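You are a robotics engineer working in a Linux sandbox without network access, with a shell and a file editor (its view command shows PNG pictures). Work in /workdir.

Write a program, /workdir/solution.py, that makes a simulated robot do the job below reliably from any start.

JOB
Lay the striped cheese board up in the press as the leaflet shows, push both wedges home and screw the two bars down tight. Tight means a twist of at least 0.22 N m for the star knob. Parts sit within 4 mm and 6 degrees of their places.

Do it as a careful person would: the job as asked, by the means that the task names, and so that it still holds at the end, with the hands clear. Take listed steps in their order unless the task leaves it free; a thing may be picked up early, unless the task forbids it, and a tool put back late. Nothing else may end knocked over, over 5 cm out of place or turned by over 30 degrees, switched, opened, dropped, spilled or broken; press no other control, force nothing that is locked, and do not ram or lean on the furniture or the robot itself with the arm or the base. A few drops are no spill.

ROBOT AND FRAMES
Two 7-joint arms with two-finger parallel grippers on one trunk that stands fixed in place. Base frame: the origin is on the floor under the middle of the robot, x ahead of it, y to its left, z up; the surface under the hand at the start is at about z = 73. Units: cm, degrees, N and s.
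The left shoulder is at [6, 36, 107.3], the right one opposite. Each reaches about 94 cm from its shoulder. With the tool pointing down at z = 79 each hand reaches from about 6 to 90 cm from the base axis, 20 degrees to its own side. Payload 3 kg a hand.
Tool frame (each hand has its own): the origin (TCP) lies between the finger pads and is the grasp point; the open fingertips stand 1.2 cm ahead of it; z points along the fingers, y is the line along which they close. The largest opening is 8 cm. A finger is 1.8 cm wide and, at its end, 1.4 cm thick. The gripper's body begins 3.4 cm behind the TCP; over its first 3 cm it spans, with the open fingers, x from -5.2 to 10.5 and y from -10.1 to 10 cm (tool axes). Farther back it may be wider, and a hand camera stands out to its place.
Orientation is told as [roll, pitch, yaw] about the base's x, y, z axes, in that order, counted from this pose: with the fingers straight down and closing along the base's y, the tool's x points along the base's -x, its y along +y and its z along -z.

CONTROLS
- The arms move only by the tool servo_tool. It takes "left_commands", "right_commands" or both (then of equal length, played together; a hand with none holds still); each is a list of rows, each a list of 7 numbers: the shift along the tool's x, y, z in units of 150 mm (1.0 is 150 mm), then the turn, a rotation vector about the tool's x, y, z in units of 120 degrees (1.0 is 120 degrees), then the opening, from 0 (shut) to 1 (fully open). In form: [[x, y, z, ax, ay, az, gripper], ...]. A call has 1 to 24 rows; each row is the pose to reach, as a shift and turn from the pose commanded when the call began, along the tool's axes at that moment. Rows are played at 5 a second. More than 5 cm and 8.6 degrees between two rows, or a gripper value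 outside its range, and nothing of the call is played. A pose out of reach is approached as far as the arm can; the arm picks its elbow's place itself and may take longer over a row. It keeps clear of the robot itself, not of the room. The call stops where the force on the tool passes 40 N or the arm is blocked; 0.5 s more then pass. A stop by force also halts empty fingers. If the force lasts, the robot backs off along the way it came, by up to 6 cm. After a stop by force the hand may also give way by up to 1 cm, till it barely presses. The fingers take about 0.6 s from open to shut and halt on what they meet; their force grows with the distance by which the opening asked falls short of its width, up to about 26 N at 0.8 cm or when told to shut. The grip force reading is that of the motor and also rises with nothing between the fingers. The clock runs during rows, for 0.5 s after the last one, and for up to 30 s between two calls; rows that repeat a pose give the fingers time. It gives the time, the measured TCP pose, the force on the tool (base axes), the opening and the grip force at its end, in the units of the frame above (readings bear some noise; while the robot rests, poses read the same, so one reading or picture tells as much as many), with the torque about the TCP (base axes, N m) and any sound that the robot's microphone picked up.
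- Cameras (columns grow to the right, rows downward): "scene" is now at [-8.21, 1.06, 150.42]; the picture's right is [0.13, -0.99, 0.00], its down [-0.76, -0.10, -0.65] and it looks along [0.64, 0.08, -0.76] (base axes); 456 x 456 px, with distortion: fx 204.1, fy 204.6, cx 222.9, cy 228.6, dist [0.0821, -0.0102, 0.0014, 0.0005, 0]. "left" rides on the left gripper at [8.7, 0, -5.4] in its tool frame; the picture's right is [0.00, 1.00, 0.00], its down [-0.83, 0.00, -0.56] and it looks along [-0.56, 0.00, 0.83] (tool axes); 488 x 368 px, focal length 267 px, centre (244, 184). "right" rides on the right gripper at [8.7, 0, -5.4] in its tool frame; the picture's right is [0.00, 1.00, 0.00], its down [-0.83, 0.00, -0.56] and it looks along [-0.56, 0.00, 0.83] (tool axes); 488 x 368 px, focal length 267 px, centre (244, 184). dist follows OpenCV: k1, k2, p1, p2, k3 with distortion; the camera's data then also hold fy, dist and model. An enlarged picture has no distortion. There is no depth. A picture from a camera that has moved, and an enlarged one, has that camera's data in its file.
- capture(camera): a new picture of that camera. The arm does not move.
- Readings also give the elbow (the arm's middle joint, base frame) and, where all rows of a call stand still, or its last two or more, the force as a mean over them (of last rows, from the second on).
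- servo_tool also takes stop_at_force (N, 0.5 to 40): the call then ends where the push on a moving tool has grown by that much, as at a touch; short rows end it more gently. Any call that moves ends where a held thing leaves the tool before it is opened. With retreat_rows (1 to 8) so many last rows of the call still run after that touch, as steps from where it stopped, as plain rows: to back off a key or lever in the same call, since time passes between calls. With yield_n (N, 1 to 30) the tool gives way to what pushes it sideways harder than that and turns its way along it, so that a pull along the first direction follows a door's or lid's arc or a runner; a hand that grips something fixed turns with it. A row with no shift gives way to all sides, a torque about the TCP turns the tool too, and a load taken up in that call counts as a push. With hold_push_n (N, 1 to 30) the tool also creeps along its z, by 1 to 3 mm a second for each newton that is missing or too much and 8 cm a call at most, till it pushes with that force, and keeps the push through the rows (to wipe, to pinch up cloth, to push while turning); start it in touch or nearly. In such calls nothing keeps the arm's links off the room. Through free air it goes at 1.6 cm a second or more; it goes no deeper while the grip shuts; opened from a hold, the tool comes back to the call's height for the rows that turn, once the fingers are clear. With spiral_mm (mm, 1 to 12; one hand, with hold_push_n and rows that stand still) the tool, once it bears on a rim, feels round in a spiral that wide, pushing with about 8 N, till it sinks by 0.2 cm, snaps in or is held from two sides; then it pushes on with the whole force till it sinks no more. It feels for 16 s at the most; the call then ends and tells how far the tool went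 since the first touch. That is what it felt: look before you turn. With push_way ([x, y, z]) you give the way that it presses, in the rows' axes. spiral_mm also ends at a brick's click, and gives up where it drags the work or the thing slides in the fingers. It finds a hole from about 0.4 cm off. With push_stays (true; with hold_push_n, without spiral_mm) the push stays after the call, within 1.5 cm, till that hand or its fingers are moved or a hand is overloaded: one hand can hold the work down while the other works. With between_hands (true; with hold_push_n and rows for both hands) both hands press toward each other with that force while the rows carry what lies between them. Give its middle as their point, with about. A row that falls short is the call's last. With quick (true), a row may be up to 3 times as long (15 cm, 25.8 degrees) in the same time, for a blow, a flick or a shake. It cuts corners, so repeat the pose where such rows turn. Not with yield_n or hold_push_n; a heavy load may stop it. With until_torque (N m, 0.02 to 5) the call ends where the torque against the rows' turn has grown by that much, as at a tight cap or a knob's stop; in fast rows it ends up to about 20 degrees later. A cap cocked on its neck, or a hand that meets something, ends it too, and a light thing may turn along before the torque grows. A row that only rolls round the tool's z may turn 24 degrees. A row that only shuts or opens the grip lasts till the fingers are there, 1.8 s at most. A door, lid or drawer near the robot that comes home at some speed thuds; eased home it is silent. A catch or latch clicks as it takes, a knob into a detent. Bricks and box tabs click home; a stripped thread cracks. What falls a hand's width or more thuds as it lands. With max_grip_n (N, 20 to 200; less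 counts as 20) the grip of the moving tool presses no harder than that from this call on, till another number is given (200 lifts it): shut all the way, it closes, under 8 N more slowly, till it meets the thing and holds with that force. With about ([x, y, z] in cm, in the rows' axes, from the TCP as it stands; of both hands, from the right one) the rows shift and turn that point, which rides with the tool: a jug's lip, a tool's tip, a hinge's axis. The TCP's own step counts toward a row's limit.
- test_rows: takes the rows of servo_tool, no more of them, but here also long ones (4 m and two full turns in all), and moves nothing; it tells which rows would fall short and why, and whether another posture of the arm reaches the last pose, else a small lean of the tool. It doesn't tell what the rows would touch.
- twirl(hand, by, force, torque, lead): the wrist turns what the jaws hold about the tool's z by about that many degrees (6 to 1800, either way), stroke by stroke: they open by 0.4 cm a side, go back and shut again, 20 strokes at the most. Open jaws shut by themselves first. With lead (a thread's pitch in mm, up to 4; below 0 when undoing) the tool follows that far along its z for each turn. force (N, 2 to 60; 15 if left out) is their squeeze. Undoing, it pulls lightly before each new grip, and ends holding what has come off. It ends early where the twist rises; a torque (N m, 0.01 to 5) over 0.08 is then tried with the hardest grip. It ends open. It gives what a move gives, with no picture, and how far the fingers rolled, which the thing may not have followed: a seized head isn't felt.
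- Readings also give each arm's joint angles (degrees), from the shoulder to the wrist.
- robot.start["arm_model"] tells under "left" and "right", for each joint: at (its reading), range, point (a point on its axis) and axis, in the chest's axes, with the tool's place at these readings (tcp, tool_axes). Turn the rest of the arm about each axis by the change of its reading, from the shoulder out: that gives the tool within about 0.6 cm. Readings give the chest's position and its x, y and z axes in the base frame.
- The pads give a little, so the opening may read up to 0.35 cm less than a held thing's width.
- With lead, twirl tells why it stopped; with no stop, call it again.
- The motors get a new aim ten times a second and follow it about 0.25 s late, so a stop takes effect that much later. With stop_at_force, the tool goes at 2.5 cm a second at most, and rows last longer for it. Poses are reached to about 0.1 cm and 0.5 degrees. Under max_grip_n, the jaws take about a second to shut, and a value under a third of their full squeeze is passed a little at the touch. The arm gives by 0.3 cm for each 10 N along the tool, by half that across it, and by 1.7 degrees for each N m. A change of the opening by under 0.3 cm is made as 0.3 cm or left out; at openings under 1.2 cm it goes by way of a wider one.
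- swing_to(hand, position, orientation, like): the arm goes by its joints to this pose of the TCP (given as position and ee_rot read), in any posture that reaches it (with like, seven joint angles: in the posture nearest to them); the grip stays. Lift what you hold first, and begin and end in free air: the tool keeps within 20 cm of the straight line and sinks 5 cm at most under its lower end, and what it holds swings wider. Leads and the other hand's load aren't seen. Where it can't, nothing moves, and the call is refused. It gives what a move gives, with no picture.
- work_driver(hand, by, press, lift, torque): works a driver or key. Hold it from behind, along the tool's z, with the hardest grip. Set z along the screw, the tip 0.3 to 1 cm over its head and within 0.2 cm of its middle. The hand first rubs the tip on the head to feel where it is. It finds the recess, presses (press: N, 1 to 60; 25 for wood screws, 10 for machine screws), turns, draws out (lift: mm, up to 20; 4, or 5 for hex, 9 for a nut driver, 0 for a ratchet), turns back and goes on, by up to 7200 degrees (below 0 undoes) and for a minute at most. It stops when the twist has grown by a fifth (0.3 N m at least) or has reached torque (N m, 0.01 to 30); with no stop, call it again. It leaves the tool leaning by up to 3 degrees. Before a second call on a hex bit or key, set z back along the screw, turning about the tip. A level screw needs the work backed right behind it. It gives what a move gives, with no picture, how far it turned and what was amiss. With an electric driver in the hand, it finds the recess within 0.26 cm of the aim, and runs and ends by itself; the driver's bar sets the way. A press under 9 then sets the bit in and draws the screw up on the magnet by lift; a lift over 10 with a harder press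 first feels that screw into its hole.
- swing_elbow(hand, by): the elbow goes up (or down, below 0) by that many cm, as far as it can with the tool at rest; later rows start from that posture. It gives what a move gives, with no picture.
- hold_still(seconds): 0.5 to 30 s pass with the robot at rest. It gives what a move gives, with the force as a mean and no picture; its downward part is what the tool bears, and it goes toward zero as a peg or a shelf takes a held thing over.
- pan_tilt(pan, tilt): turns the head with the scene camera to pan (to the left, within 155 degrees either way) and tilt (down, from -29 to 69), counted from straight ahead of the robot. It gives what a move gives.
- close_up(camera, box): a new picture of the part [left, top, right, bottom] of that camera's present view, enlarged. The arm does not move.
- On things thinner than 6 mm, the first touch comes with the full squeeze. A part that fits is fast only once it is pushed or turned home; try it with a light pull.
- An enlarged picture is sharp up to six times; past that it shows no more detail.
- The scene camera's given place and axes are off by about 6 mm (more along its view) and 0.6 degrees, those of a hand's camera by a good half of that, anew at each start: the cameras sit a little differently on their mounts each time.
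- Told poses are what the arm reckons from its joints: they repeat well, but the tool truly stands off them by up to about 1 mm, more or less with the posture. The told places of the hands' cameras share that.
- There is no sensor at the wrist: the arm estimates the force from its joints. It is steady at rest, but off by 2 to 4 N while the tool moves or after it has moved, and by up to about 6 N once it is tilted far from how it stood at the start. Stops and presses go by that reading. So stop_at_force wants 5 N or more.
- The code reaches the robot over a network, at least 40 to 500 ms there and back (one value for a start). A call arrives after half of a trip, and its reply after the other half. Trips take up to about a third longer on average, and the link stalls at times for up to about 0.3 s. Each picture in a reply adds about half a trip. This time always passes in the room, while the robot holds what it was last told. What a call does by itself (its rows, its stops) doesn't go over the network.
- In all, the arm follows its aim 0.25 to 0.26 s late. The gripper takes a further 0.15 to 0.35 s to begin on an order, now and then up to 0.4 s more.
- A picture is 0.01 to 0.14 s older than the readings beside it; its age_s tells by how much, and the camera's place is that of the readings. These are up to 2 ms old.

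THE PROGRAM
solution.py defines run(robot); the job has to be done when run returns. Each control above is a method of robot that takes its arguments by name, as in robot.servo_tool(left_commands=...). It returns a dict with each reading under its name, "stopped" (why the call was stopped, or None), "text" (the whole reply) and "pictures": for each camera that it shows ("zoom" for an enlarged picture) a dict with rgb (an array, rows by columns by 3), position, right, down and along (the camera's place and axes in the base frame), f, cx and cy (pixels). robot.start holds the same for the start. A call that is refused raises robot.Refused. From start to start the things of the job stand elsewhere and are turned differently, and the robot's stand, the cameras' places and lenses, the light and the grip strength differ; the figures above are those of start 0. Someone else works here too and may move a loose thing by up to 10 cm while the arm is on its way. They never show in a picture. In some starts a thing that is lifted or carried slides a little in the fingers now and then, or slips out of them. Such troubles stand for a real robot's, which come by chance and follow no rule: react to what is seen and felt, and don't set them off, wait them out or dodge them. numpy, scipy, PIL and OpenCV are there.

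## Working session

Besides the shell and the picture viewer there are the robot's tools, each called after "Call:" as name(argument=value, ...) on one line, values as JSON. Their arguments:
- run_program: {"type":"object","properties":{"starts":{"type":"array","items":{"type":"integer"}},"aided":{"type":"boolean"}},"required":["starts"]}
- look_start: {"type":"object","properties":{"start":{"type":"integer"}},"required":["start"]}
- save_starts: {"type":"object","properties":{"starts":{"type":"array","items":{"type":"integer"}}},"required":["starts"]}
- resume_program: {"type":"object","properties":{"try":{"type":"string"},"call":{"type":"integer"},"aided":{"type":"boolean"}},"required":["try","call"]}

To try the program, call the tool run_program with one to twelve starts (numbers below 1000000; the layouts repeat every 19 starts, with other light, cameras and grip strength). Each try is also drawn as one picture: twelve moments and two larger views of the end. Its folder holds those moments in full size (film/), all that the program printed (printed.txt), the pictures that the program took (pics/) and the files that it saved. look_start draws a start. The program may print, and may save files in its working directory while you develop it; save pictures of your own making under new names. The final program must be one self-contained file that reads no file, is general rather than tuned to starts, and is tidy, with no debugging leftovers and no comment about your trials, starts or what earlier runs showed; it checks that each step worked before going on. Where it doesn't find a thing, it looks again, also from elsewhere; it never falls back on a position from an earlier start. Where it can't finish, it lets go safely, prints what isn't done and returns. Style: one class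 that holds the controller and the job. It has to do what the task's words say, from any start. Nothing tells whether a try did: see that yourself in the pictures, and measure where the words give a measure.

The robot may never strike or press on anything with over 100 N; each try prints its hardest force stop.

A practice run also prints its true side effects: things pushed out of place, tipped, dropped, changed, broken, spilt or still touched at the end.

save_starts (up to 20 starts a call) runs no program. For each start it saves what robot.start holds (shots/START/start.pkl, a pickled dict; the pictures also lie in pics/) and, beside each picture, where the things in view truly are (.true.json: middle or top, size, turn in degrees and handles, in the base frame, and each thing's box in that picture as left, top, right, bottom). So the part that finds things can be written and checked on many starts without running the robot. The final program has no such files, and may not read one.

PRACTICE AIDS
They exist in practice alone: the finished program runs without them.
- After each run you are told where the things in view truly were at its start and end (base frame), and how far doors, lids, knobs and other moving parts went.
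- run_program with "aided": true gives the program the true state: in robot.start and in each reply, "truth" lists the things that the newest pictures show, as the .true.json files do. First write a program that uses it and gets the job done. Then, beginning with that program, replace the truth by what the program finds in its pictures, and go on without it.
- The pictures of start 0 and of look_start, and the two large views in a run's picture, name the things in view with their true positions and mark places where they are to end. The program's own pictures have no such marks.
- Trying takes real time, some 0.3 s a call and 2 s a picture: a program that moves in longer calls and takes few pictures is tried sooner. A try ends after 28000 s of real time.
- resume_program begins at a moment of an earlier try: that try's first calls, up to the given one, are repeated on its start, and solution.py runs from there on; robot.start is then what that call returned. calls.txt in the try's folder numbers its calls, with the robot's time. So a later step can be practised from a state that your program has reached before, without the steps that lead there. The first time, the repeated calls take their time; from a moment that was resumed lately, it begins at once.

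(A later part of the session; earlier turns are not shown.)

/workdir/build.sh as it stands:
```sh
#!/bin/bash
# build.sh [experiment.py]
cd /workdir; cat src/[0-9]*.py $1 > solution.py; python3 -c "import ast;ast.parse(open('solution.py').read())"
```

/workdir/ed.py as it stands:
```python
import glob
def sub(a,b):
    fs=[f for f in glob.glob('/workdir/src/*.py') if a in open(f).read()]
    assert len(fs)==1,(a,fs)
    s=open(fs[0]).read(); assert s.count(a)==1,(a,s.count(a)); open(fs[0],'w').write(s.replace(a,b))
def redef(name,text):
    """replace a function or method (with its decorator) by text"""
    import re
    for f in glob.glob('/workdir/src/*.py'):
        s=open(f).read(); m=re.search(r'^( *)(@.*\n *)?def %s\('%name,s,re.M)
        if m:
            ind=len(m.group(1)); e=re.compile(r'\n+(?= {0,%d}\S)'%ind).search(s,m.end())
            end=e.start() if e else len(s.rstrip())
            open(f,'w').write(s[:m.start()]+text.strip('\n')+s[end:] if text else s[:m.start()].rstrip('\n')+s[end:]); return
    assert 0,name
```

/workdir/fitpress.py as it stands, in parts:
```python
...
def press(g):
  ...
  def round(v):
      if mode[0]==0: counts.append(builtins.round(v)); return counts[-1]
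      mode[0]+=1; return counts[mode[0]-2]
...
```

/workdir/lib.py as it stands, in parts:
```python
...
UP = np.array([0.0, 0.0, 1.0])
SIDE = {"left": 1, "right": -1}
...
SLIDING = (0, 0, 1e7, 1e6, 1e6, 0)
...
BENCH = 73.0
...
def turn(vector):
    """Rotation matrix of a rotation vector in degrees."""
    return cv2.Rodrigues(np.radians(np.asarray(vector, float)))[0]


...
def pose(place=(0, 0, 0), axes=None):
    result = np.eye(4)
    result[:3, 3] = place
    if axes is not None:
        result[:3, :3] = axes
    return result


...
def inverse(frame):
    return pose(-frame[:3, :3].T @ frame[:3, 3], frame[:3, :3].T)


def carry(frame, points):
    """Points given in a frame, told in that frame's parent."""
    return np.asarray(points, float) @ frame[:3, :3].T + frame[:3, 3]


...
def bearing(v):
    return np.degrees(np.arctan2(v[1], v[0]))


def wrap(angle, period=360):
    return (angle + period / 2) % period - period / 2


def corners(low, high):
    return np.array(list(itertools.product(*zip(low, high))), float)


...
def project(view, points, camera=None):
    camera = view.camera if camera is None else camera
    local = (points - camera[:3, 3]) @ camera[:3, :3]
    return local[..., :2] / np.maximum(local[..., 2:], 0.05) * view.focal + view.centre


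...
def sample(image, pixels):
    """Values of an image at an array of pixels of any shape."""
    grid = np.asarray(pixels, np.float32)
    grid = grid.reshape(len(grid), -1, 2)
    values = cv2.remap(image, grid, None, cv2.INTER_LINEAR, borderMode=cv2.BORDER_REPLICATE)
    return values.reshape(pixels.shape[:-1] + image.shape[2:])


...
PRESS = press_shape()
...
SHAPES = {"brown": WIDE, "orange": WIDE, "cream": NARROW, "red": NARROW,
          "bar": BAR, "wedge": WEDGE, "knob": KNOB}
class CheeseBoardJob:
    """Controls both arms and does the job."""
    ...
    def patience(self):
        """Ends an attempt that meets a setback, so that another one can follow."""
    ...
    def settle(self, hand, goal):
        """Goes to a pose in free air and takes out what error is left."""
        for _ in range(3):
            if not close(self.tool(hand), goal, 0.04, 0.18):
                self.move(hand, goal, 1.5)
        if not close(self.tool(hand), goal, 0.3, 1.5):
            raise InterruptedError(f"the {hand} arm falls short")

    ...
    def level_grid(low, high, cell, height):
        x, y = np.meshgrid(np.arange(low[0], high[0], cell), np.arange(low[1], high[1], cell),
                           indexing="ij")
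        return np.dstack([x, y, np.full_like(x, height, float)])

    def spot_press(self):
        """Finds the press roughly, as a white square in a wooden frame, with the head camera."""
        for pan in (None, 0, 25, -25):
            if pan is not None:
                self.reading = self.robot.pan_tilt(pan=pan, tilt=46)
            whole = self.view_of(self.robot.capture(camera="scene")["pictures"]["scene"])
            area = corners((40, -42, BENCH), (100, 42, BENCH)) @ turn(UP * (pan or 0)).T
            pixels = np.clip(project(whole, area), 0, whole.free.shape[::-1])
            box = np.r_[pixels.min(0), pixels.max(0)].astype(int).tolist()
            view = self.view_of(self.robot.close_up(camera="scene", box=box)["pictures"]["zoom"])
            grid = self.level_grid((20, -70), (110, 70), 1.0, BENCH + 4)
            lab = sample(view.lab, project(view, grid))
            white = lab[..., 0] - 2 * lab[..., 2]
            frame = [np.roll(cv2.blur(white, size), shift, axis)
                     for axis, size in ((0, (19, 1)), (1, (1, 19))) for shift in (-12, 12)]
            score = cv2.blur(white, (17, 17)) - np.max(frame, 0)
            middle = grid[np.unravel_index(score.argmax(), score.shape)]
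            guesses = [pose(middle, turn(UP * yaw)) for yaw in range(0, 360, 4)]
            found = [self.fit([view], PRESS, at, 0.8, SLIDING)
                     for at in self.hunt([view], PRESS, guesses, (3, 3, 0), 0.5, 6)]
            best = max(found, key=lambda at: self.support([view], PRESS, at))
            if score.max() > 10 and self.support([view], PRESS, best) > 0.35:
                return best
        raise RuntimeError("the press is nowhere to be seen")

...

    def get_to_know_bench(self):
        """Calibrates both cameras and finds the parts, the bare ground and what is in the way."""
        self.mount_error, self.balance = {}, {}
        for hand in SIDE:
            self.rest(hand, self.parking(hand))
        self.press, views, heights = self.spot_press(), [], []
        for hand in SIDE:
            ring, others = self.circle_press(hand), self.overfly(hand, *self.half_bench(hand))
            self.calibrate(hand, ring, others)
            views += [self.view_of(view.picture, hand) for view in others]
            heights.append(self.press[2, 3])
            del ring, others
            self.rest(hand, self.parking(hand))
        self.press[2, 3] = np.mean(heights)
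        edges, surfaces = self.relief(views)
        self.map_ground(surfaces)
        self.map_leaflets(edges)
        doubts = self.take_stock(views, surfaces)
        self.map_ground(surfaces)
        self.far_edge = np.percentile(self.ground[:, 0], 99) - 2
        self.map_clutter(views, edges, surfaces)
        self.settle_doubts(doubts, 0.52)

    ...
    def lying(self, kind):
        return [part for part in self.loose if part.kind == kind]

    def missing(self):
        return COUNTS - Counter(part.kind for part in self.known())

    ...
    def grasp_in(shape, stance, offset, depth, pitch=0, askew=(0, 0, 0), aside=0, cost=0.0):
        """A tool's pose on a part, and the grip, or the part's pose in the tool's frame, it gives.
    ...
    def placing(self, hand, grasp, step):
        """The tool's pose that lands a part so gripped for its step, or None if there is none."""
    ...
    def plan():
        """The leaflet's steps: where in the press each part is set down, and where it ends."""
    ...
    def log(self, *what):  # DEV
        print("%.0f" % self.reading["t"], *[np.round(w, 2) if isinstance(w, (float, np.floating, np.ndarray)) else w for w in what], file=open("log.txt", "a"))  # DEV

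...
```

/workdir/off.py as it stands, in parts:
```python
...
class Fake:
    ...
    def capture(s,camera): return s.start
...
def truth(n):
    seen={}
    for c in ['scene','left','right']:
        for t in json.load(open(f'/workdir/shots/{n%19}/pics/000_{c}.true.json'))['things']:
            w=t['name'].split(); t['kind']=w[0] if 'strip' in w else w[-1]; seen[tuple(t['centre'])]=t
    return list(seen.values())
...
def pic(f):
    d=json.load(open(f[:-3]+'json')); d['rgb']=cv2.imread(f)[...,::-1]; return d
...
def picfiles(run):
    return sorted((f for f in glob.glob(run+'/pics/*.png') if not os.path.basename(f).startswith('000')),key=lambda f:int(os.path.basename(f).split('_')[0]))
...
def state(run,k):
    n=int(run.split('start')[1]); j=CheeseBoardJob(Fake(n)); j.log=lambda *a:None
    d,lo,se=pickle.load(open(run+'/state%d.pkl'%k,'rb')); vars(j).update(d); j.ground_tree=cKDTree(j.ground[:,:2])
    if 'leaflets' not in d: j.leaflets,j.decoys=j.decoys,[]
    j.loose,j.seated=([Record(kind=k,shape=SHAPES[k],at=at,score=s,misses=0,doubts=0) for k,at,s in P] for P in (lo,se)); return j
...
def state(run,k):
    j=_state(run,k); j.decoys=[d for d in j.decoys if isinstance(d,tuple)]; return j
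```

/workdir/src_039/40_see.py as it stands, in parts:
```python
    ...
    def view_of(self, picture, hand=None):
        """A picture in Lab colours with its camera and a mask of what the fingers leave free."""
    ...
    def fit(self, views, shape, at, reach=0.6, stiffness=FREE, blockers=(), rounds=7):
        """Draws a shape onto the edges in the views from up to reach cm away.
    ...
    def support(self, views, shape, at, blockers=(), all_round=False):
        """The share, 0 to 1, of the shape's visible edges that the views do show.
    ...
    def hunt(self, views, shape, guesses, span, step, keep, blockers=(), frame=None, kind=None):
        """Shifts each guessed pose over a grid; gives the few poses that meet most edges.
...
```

View /workdir/m.png

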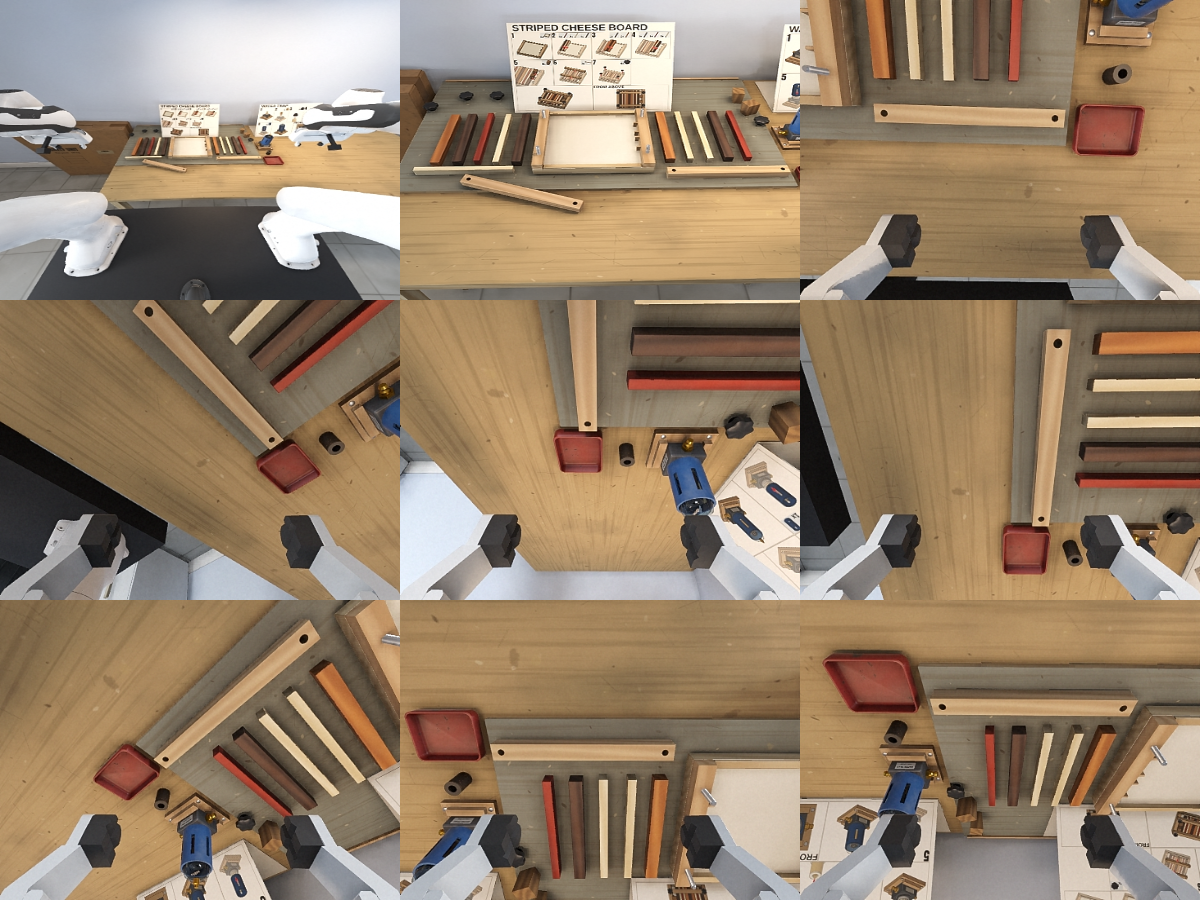

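```bash
cd /workdir && cat > t114.py <<'E'
from off import *
def first(run):
    fs=picfiles(run); i=[k for k,f in enumerate(fs) if 'scene' in f]
    return fs[i[0]+1] if i and 'zoom' in fs[i[0]+1] else None
for run in sys.argv[1:]:
    f=first(run)
    if not f: continue
    n=int(run.split('start')[1]); self=CheeseBoardJob(Fake(n)); view=self.view_of(pic(f))
    grid = self.level_grid((20, -70), (110, 70), 1.0, BENCH + 4)
    lab = sample(view.lab, project(view, grid)); seen=np.float32(sample(view.free,project(view,grid))>0)
    white = lab[..., 0] - 2 * lab[..., 2]
    frame = [np.roll(cv2.blur(white, size), shift, axis) for axis, size in ((0, (19, 1)), (1, (1, 19))) for shift in (-12, 12)]
    score = cv2.blur(white, (17, 17)) - np.max(frame, 0)
    pk=np.argwhere(score==cv2.dilate(score,np.ones((15,15)))); pk=sorted(pk,key=lambda p:-score[tuple(p)])[:3]; out=[]; t0=time.time()
    for p in pk:
        middle=grid[tuple(p)]
        guesses = [pose(middle, turn(UP * yaw)) for yaw in range(0, 360, 4)]
        found = [self.fit([view], PRESS, at, 0.8, SLIDING) for at in self.hunt([view], PRESS, guesses, (3, 3, 0), 0.5, 6)]
        best = max(found, key=lambda at: self.support([view], PRESS, at))
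        out.append('%s s%.0f seen%.1f sup %.2f/%.2f'%(middle[:2].astype(int),score[tuple(p)],cv2.blur(seen,(25,25))[tuple(p)],self.support([view],PRESS,best),self.support([view],PRESS,best,(),True)))
    print(run[5:],' | '.join(out),'%.1fs'%(time.time()-t0),flush=True)
E
R=($(ls -d runs/03[5-9]*)); (python3 t114.py ${R[@]:0:20} > a.out 2>&1 & sleep 2; python3 t114.py ${R[@]:20} > b.out 2>&1; wait); cat a.out b.out | cut -c1-150; grep -n "def view_of" -A32 src/40_see.py
```

```text
035_start117 [67  2] s57 seen1.0 sup 0.67/0.58 | [101 -63] s27 seen0.3 sup 0.31/0.21 | [91  2] s22 seen1.0 sup 0.46/0.43 1.6s
035_start120 [66  3] s61 seen1.0 sup 0.80/0.78 | [ 98 -60] s23 seen0.4 sup 0.49/0.42 | [89  3] s21 seen1.0 sup 0.47/0.42 1.7s
035_start121 [66  7] s54 seen1.0 sup 0.83/0.81 | [90  8] s22 seen1.0 sup 0.46/0.43 | [ 99 -12] s20 seen1.0 sup 0.35/0.27 1.9s
035_start122 [66  9] s56 seen1.0 sup 0.78/0.74 | [90 10] s21 seen1.0 sup 0.44/0.43 | [100  -6] s17 seen1.0 sup 0.33/0.28 1.9s
035_start124 [63 -3] s43 seen1.0 sup 0.63/0.60 | [86 -4] s19 seen1.0 sup 0.46/0.40 | [ 91 -64] s19 seen0.3 sup 0.33/0.21 1.7s
035_start127 [65 -3] s45 seen1.0 sup 0.74/0.69 | [109 -69] s31 seen0.2 sup 0.31/0.22 | [ 85 -62] s27 seen0.2 sup 0.50/0.26 1.5s
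035_start137 [67 -3] s45 seen1.0 sup 0.73/0.66 | [103 -19] s28 seen1.0 sup 0.37/0.27 | [91 -3] s22 seen1.0 sup 0.44/0.43 1.9s
035_start144 [65  7] s52 seen1.0 sup 0.85/0.83 | [89  8] s22 seen1.0 sup 0.44/0.39 | [101  -9] s21 seen1.0 sup 0.35/0.31 1.8s
036_start124 [63 -3] s43 seen1.0 sup 0.63/0.60 | [86 -4] s19 seen1.0 sup 0.45/0.43 | [ 91 -64] s19 seen0.3 sup 0.33/0.24 1.6s
036_start127 [65 -3] s45 seen1.0 sup 0.74/0.68 | [109 -69] s31 seen0.2 sup 0.31/0.21 | [ 85 -62] s27 seen0.2 sup 0.50/0.28 1.5s
036_start128 [66  6] s50 seen1.0 sup 0.68/0.65 | [103 -10] s24 seen1.0 sup 0.39/0.33 | [ 96 -59] s21 seen0.3 sup 0.52/0.43 1.7s
036_start129 [66  0] s54 seen1.0 sup 0.78/0.75 | [90  0] s22 seen1.0 sup 0.41/0.38 | [ 98 -19] s20 seen1.0 sup 0.30/0.18 1.8s
036_start130 [66  6] s53 seen1.0 sup 0.82/0.79 | [90  6] s21 seen1.0 sup 0.41/0.39 | [102  -9] s19 seen1.0 sup 0.36/0.33 1.8s
036_start131 [68 11] s47 seen1.0 sup 0.73/0.60 | [92 12] s21 seen1.0 sup 0.43/0.41 | [ 89 -15] s17 seen1.0 sup 0.37/0.34 1.9s
036_start133 [66  6] s44 seen1.0 sup 0.69/0.63 | [103  -9] s19 seen1.0 sup 0.40/0.35 | [90  7] s19 seen1.0 sup 0.47/0.43 1.8s
036_start144 [65  7] s53 seen1.0 sup 0.85/0.83 | [89  8] s22 seen1.0 sup 0.42/0.39 | [101  -9] s21 seen1.0 sup 0.35/0.31 1.9s
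037_start132 [67  2] s55 seen1.0 sup 0.80/0.76 | [103 -14] s28 seen1.0 sup 0.35/0.28 | [91  2] s21 seen1.0 sup 0.43/0.36 1.8s
037_start134 [66  7] s55 seen1.0 sup 0.84/0.81 | [106 -59] s26 seen0.3 sup 0.45/0.15 | [90  8] s23 seen1.0 sup 0.43/0.39 1.6s
037_start135 [68 -5] s54 seen1.0 sup 0.78/0.74 | [92 -6] s20 seen1.0 sup 0.43/0.36 | [89 18] s17 seen1.0 sup 0.41/0.38 1.8s
037_start136 [67  2] s60 seen1.0 sup 0.83/0.82 | [103 -64] s34 seen0.3 sup 0.49/0.11 | [91  1] s22 seen1.0 sup 0.47/0.42 1.6s
037_start138 [65  7] s42 seen1.0 sup 0.80/0.77 | [88  9] s21 seen1.0 sup 0.42/0.34 | [101  -9] s16 seen1.0 sup 0.31/0.29 1.8s
037_start139 [66  2] s46 seen1.0 sup 0.79/0.74 | [ 97 -60] s21 seen0.5 sup 0.46/0.36 | [90  2] s19 seen1.0 sup 0.47/0.42 1.7s
037_start140 [68  7] s46 seen1.0 sup 0.65/0.63 | [109 -60] s25 seen0.3 sup 0.44/0.28 | [93  9] s21 seen1.0 sup 0.44/0.39 1.7s
037_start141 [66  7] s43 seen1.0 sup 0.78/0.73 | [102  -9] s24 seen1.0 sup 0.40/0.35 | [89  7] s20 seen1.0 sup 0.44/0.38 1.9s
038_start142 [65  6] s44 seen1.0 sup 0.83/0.82 | [88  8] s20 seen1.0 sup 0.46/0.41 | [109 -69] s19 seen0.1 sup 0.54/0.49 1.7s
038_start143 [65 -5] s48 seen1.0 sup 0.80/0.77 | [ 84 -60] s21 seen0.2 sup 0.44/0.25 | [ 98 -24] s20 seen1.0 sup 0.33/0.28 1.7s
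038_start145 [66  8] s56 seen1.0 sup 0.83/0.81 | [100  -7] s21 seen1.0 sup 0.34/0.28 | [90  9] s21 seen1.0 sup 0.42/0.39 1.8s
038_start146 [66 -2] s57 seen1.0 sup 0.76/0.73 | [ 84 -60] s53 seen0.2 sup 0.35/0.21 | [89 -3] s23 seen1.0 sup 0.46/0.40 1.6s
038_start147 [65  6] s53 seen1.0 sup 0.79/0.77 | [89  7] s19 seen1.0 sup 0.43/0.37 | [100  -9] s18 seen1.0 sup 0.37/0.34 1.8s
038_start148 [67  1] s39 seen1.0 sup 0.79/0.78 | [101 -63] s29 seen0.3 sup 0.47/0.13 | [ 66 -59] s24 seen0.0 sup 0.43/0.37 1.4s
038_start149 [66  7] s46 seen1.0 sup 0.80/0.78 | [90  8] s21 seen1.0 sup 0.43/0.38 | [104  -9] s21 seen1.0 sup 0.34/0.27 1.8s
038_start154 [66 -4] s54 seen1.0 sup 0.78/0.73 | [100 -21] s23 seen1.0 sup 0.45/0.36 | [86 18] s22 seen1.0 sup 0.41/0.34 1.8s
039_start150 [66 12] s52 seen1.0 sup 0.81/0.76 | [90 12] s21 seen1.0 sup 0.42/0.39 | [102  -4] s19 seen1.0 sup 0.38/0.37 1.8s
039_start151 [66  2] s55 seen1.0 sup 0.77/0.71 | [109 -65] s28 seen0.1 sup 0.30/0.26 | [102 -15] s28 seen1.0 sup 0.40/0.29 1.6s
039_start152 [66  7] s49 seen1.0 sup 0.66/0.63 | [105 -59] s20 seen0.2 sup 0.49/0.18 | [100  -9] s19 seen1.0 sup 0.34/0.32 1.6s
039_start153 [66  6] s47 seen1.0 sup 0.87/0.85 | [104 -59] s27 seen0.3 sup 0.47/0.12 | [89  7] s22 seen1.0 sup 0.44/0.40 1.7s
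039_start155 [66  1] s38 seen1.0 sup 0.82/0.80 | [ 88 -59] s23 seen0.2 sup 0.50/0.14 | [101 -15] s22 seen1.0 sup 0.35/0.31 1.6s
039_start156 [69 -4] s33 seen1.0 sup 0.57/0.55 | [106 -20] s21 seen1.0 sup 0.44/0.38 | [93 -4] s18 seen1.0 sup 0.47/0.44 1.8s
039_start157 [65  7] s55 seen1.0 sup 0.88/0.86 | [100  -9] s23 seen1.0 sup 0.38/0.34 | [89  7] s22 seen1.0 sup 0.45/0.43 1.8s
039_start158 [ 72 -59] s46 seen0.1 sup 0.60/0.38 | [67  2] s44 seen1.0 sup 0.81/0.77 | [ 96 -59] s29 seen0.4 sup 0.32/0.21 1.3s
17:    def view_of(self, picture, hand=None):
18-        """A picture in Lab colours with its camera and a mask of what the fingers leave free."""
19-        told = pose(picture["position"],
20-                    np.transpose([picture["right"], picture["down"], picture["along"]]))
21-        error = self.mount_error.get(hand, pose())
22-        rgb = np.asarray(picture["rgb"], np.float32) / 255
23-        balanced = np.clip(rgb * np.float32(self.balance.get(hand, 1)), 0, 1)
24-        view = Record(picture=picture, told=told, camera=told @ error, focal=picture["f"],
25-                      centre=np.array([picture["cx"], picture["cy"]]) - 0.5,
26-                      lab=cv2.GaussianBlur(cv2.cvtColor(balanced, cv2.COLOR_RGB2Lab), (0, 0), 0.7),
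27-                      free=np.zeros(rgb.shape[:2], np.uint8), grain=None)
28-        view.free[3:-3, 3:-3] = 1
29-        for side in (-1, 1) if hand else ():
30-            pad = self.width(hand) / 2
31-            finger = np.vstack([corners((-1.1, pad - 0.1, -1), (1.05, pad + 1.5, 1.3)),
32-                                corners((-1.3, pad, -4), (1.3, pad + 2.9, -3))]) * (1, side, 1)
33-            mask_out(view, project(view, finger, CAMERA_MOUNT @ error))
34-        return view
35-
36-    @staticmethod
37-    def in_sight(view, points, blockers=()):
38-        eye = view.camera[:3, 3]
39-        seen = sample(view.free, project(view, points)) > 0
40-        seen &= (points - eye) @ view.camera[:3, 2] > 2
41-        for planes in blockers:
42-            seen &= ~hidden_by(planes, eye, points)
43-        return seen
44-
45-    def visible_edges(self, view, shape, at, blockers=()):
46-        """The shape's outline and sharp edges that the view should show."""
47-        eye = carry(inverse(at), view.camera[:3, 3])
48-        points, _, one, other = shape.edges.transpose(1, 0, 2)
49-        facing = [np.sum(normals * (eye - points), 1) > 0 for normals in (one, other)]
```

```bash
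cd /workdir && cat > p.py <<'E'
from ed import *
redef('spot_press','''
    def press_like(self, view):
        """The things in a view that look most like a white square in a wooden frame."""
        grid = self.level_grid((20, -70), (110, 70), 1.0, BENCH + 4)
        lab, seen = (sample(image, project(view, grid)) for image in (view.lab, view.free))
        white = lab[..., 0] - 2 * lab[..., 2]
        frame = [np.roll(cv2.blur(white, size), shift, axis)
                 for axis, size in ((0, (19, 1)), (1, (1, 19))) for shift in (-12, 12)]
        marks = (cv2.blur(white, (17, 17)) - np.max(frame, 0)) * cv2.erode(seen, np.ones((21, 21)))
        for _ in range(3):
            middle = grid[np.unravel_index(marks.argmax(), marks.shape)]
            guesses = [pose(middle, turn(UP * yaw)) for yaw in range(0, 360, 4)]
            for at in self.hunt([view], PRESS, guesses, (3, 3, 0), 0.5, 6):
                at = self.fit([view], PRESS, at, 0.8, SLIDING)
                yield Record(at=at, score=self.support([view], PRESS, at) + marks.max() / 200)
            marks[np.linalg.norm(grid - middle, axis=2) < 8] = 0

    def spot_press(self, pans):
        """Finds the press roughly with the head camera, turned to one pan after another."""
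        finds = []
        for pan in pans:
            self.reading = self.robot.pan_tilt(pan=pan, tilt=46)
            whole = self.view_of(self.robot.capture(camera="scene")["pictures"]["scene"])
            area = corners((40, -42, BENCH), (100, 42, BENCH)) @ turn(UP * pan).T
            pixels = np.clip(project(whole, area), 0, whole.free.shape[::-1])
            box = np.r_[pixels.min(0), pixels.max(0)].astype(int).tolist()
            finds += self.press_like(
                self.view_of(self.robot.close_up(camera="scene", box=box)["pictures"]["zoom"]))
            if max(find.score for find in finds) > 0.75:
                break
        return max(finds, key=lambda find: find.score).at
''')
sub('def get_to_know_bench(self):','def get_to_know_bench(self, pans):')
sub('self.spot_press(), [], []','self.spot_press(pans), [], []')
sub('''        for _ in range(3):
            with self.patience():
                return self.get_to_know_bench()''','''        for pans in ((0, 20, -20), (-10, 10, -35), (15, -15, 35)):
            with self.patience():
                return self.get_to_know_bench(pans)''')
E
python3 p.py; cat > t115.py <<'E'
from off import *
out=[]
for run in sys.argv[1:]:
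    fs=picfiles(run); i=[k for k,f in enumerate(fs) if 'scene' in f]
    if not i or i[0]+1>=len(fs) or 'zoom' not in fs[i[0]+1]: continue
    n=int(run.split('start')[1]); j=CheeseBoardJob(Fake(n)); F=list(j.press_like(j.view_of(pic(fs[i[0]+1]))))
    b=max(F,key=lambda f:f.score); o=max([f.score for f in F if np.linalg.norm((f.at-b.at)[:3,3])>6],default=0)
    out.append('%d:(%.0f,%.0f,%.0f) %.2f/%.2f'%(n,*b.at[:2,3],wrap(bearing(b.at[:3,0]),90),b.score,o))
print('  '.join(out))
E
R=($(ls -d runs/03[1-9]*)); (python3 t115.py ${R[@]:0:34} > a.out 2>&1 & sleep 2; python3 t115.py ${R[@]:34} > b.out 2>&1; wait); cat a.out b.out; grep -h "pan_tilt" runs/*/calls.txt | head -3
```

```text
100:(65,6,-0) 0.96/0.51  102:(65,7,0) 1.00/0.52  107:(67,7,1) 0.96/0.55  108:(67,-3,-1) 1.02/0.53  111:(66,6,-0) 1.07/0.57  95:(67,7,0) 0.99/0.56  97:(67,-4,-0) 1.07/0.54  99:(65,-4,-1) 0.93/0.55  101:(66,1,1) 1.11/0.56  103:(66,6,-0) 0.97/0.56  104:(67,5,0) 0.97/0.54  107:(67,7,1) 0.96/0.55  109:(67,7,-0) 1.08/0.55  110:(65,2,0) 0.86/0.55  96:(65,6,-0) 1.01/0.59  98:(66,1,0) 1.13/0.54  114:(67,6,-0) 0.83/0.58  115:(66,6,-0) 1.07/0.52  116:(66,-5,0) 1.11/0.55  118:(65,-4,0) 0.80/0.52  119:(67,7,0) 1.03/0.52  123:(65,6,0) 1.12/0.55  125:(67,6,-1) 1.09/0.54  126:(67,7,1) 1.07/0.58  117:(67,1,1) 0.96/0.57  120:(66,2,0) 1.11/0.58  121:(67,7,-0) 1.10/0.57  122:(66,8,-0) 1.05/0.54  124:(64,-3,-0) 0.85/0.55  127:(66,-2,-0) 0.97/0.58  137:(67,-3,0) 0.95/0.55  144:(66,6,0) 1.11/0.55  124:(64,-3,-0) 0.85/0.54
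127:(66,-2,-0) 0.97/0.58  128:(67,6,-1) 0.93/0.53  129:(66,-0,0) 1.05/0.52  130:(67,6,-0) 1.08/0.52  131:(68,11,-1) 0.97/0.53  133:(67,6,0) 0.91/0.56  144:(66,6,0) 1.11/0.53  132:(67,2,0) 1.08/0.54  134:(67,6,1) 1.11/0.54  135:(68,-5,-0) 1.05/0.53  136:(67,1,-0) 1.13/0.58  138:(65,7,0) 1.01/0.52  139:(67,2,0) 1.02/0.56  140:(68,7,0) 0.88/0.55  141:(66,6,-1) 0.99/0.54  142:(65,6,0) 1.05/0.56  143:(65,-5,0) 1.04/0.57  145:(66,8,1) 1.11/0.52  146:(66,-3,-0) 1.05/0.57  147:(66,6,-0) 1.06/0.52  148:(66,1,0) 0.99/0.57  149:(67,6,1) 1.02/0.53  154:(66,-4,0) 1.05/0.56  150:(66,11,0) 1.07/0.52  151:(67,1,-1) 1.04/0.56  152:(66,7,-0) 0.91/0.56  153:(66,6,0) 1.11/0.55  155:(66,1,-0) 1.01/0.55  156:(68,-4,-0) 0.74/0.55  157:(65,6,0) 1.15/0.56  158:(66,2,0) 1.03/0.58
728 1310.1 s pan_tilt
```

```bash
cd /workdir && echo "STOP_AFTER=0" > xs.py && ./build.sh xs.py && cat > chk.py <<'E'
from off import *
# survey check: python3 chk.py 040
for run in sorted(glob.glob('runs/%s_*'%sys.argv[1])):
    n=int(run.split('start')[1])
    if not os.path.exists(run+'/state0.pkl'): print(run,'NO STATE'); continue
    j=state(run,0); T=truth(n); L=open(run+'/log.txt').read()
    bad=[(p.kind,p.at[:3,3].round(1).tolist(),round(float(p.score),2)) for p in j.loose if p.kind!='knob' and not any(t['kind']==p.kind and np.linalg.norm(p.at[:3,3]-t['centre'])<.6 for t in T)]
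    refs=[state(r[:-11],0).lying('knob') for r in glob.glob('runs/0[34]*/state0.pkl') if int(r.split('start')[1].split('/')[0])%19==n%19 and r[:-11]!=run]
    bad+=[('knob',p.at[:3,3].round(1).tolist(),round(float(p.score),2)) for p in j.lying('knob') if refs and not any(np.linalg.norm((p.at-q.at)[:3,3])<1.2 for R in refs for q in R)]
    c=carry(inverse(j.press),j.clutter); c=c[(c[:,0]<12.5)&(abs(c[:,1])<43)&(c[:,2]>0.5)]
    no=[]
    for k,s in enumerate(j.plan()):
        sh=SHAPES[s.kind]; G=[j.grasp_in(sh,st,sh.offset,s.depth) for st in sh.stances if st[2,2]>.9][:4]
        if all(j.placing(h,g,s) is None for g in G for h in SIDE): no.append(k)
    q=[l.split()[-1] for l in L.splitlines() if 'calibrated' in l]
    print(n,'cal',*q,'press',j.press[:3,3].round(1),'%.1f'%bearing(j.press[:3,0]),'edge %.0f'%j.far_edge,'leaf',len(j.leaflets),'insp',L.count('inspected'),'miss',list(j.missing().elements()),'BAD'*bool(bad),bad or '','CLUTTER %d'%len(c) if len(c) else '','NOPLACE %s'%no if no else '','TROUBLE'*('TROUBLE' in L))
E
python3 chk.py 038
```

```text
142 cal 0.78 0.81 press [66.2  6.2 76.9] 0.0 edge 102 leaf 3225 insp 30 miss []     TROUBLE
143 cal 0.74 0.81 press [66.4 -3.8 76.9] -0.1 edge 104 leaf 2394 insp 31 miss []     TROUBLE
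145 cal 0.83 0.82 press [66.3  6.3 76.8] -0.0 edge 102 leaf 3200 insp 36 miss []     TROUBLE
146 cal 0.81 0.81 press [66.2 -3.6 76.9] 0.2 edge 102 leaf 2850 insp 37 miss []     TROUBLE
147 cal 0.83 0.81 press [66.4  6.2 76.9] -0.0 edge 102 leaf 3096 insp 33 miss []     
148 cal 0.71 0.77 press [66.3  1.3 76.9] -0.0 edge 102 leaf 2440 insp 35 miss []     TROUBLE
149 cal 0.79 0.8 press [66.3  6.2 76.9] -0.0 edge 102 leaf 3225 insp 30 miss []     
154 cal 0.81 0.81 press [66.3 -3.8 76.9] -0.1 edge 102 leaf 2280 insp 32 miss []     
```

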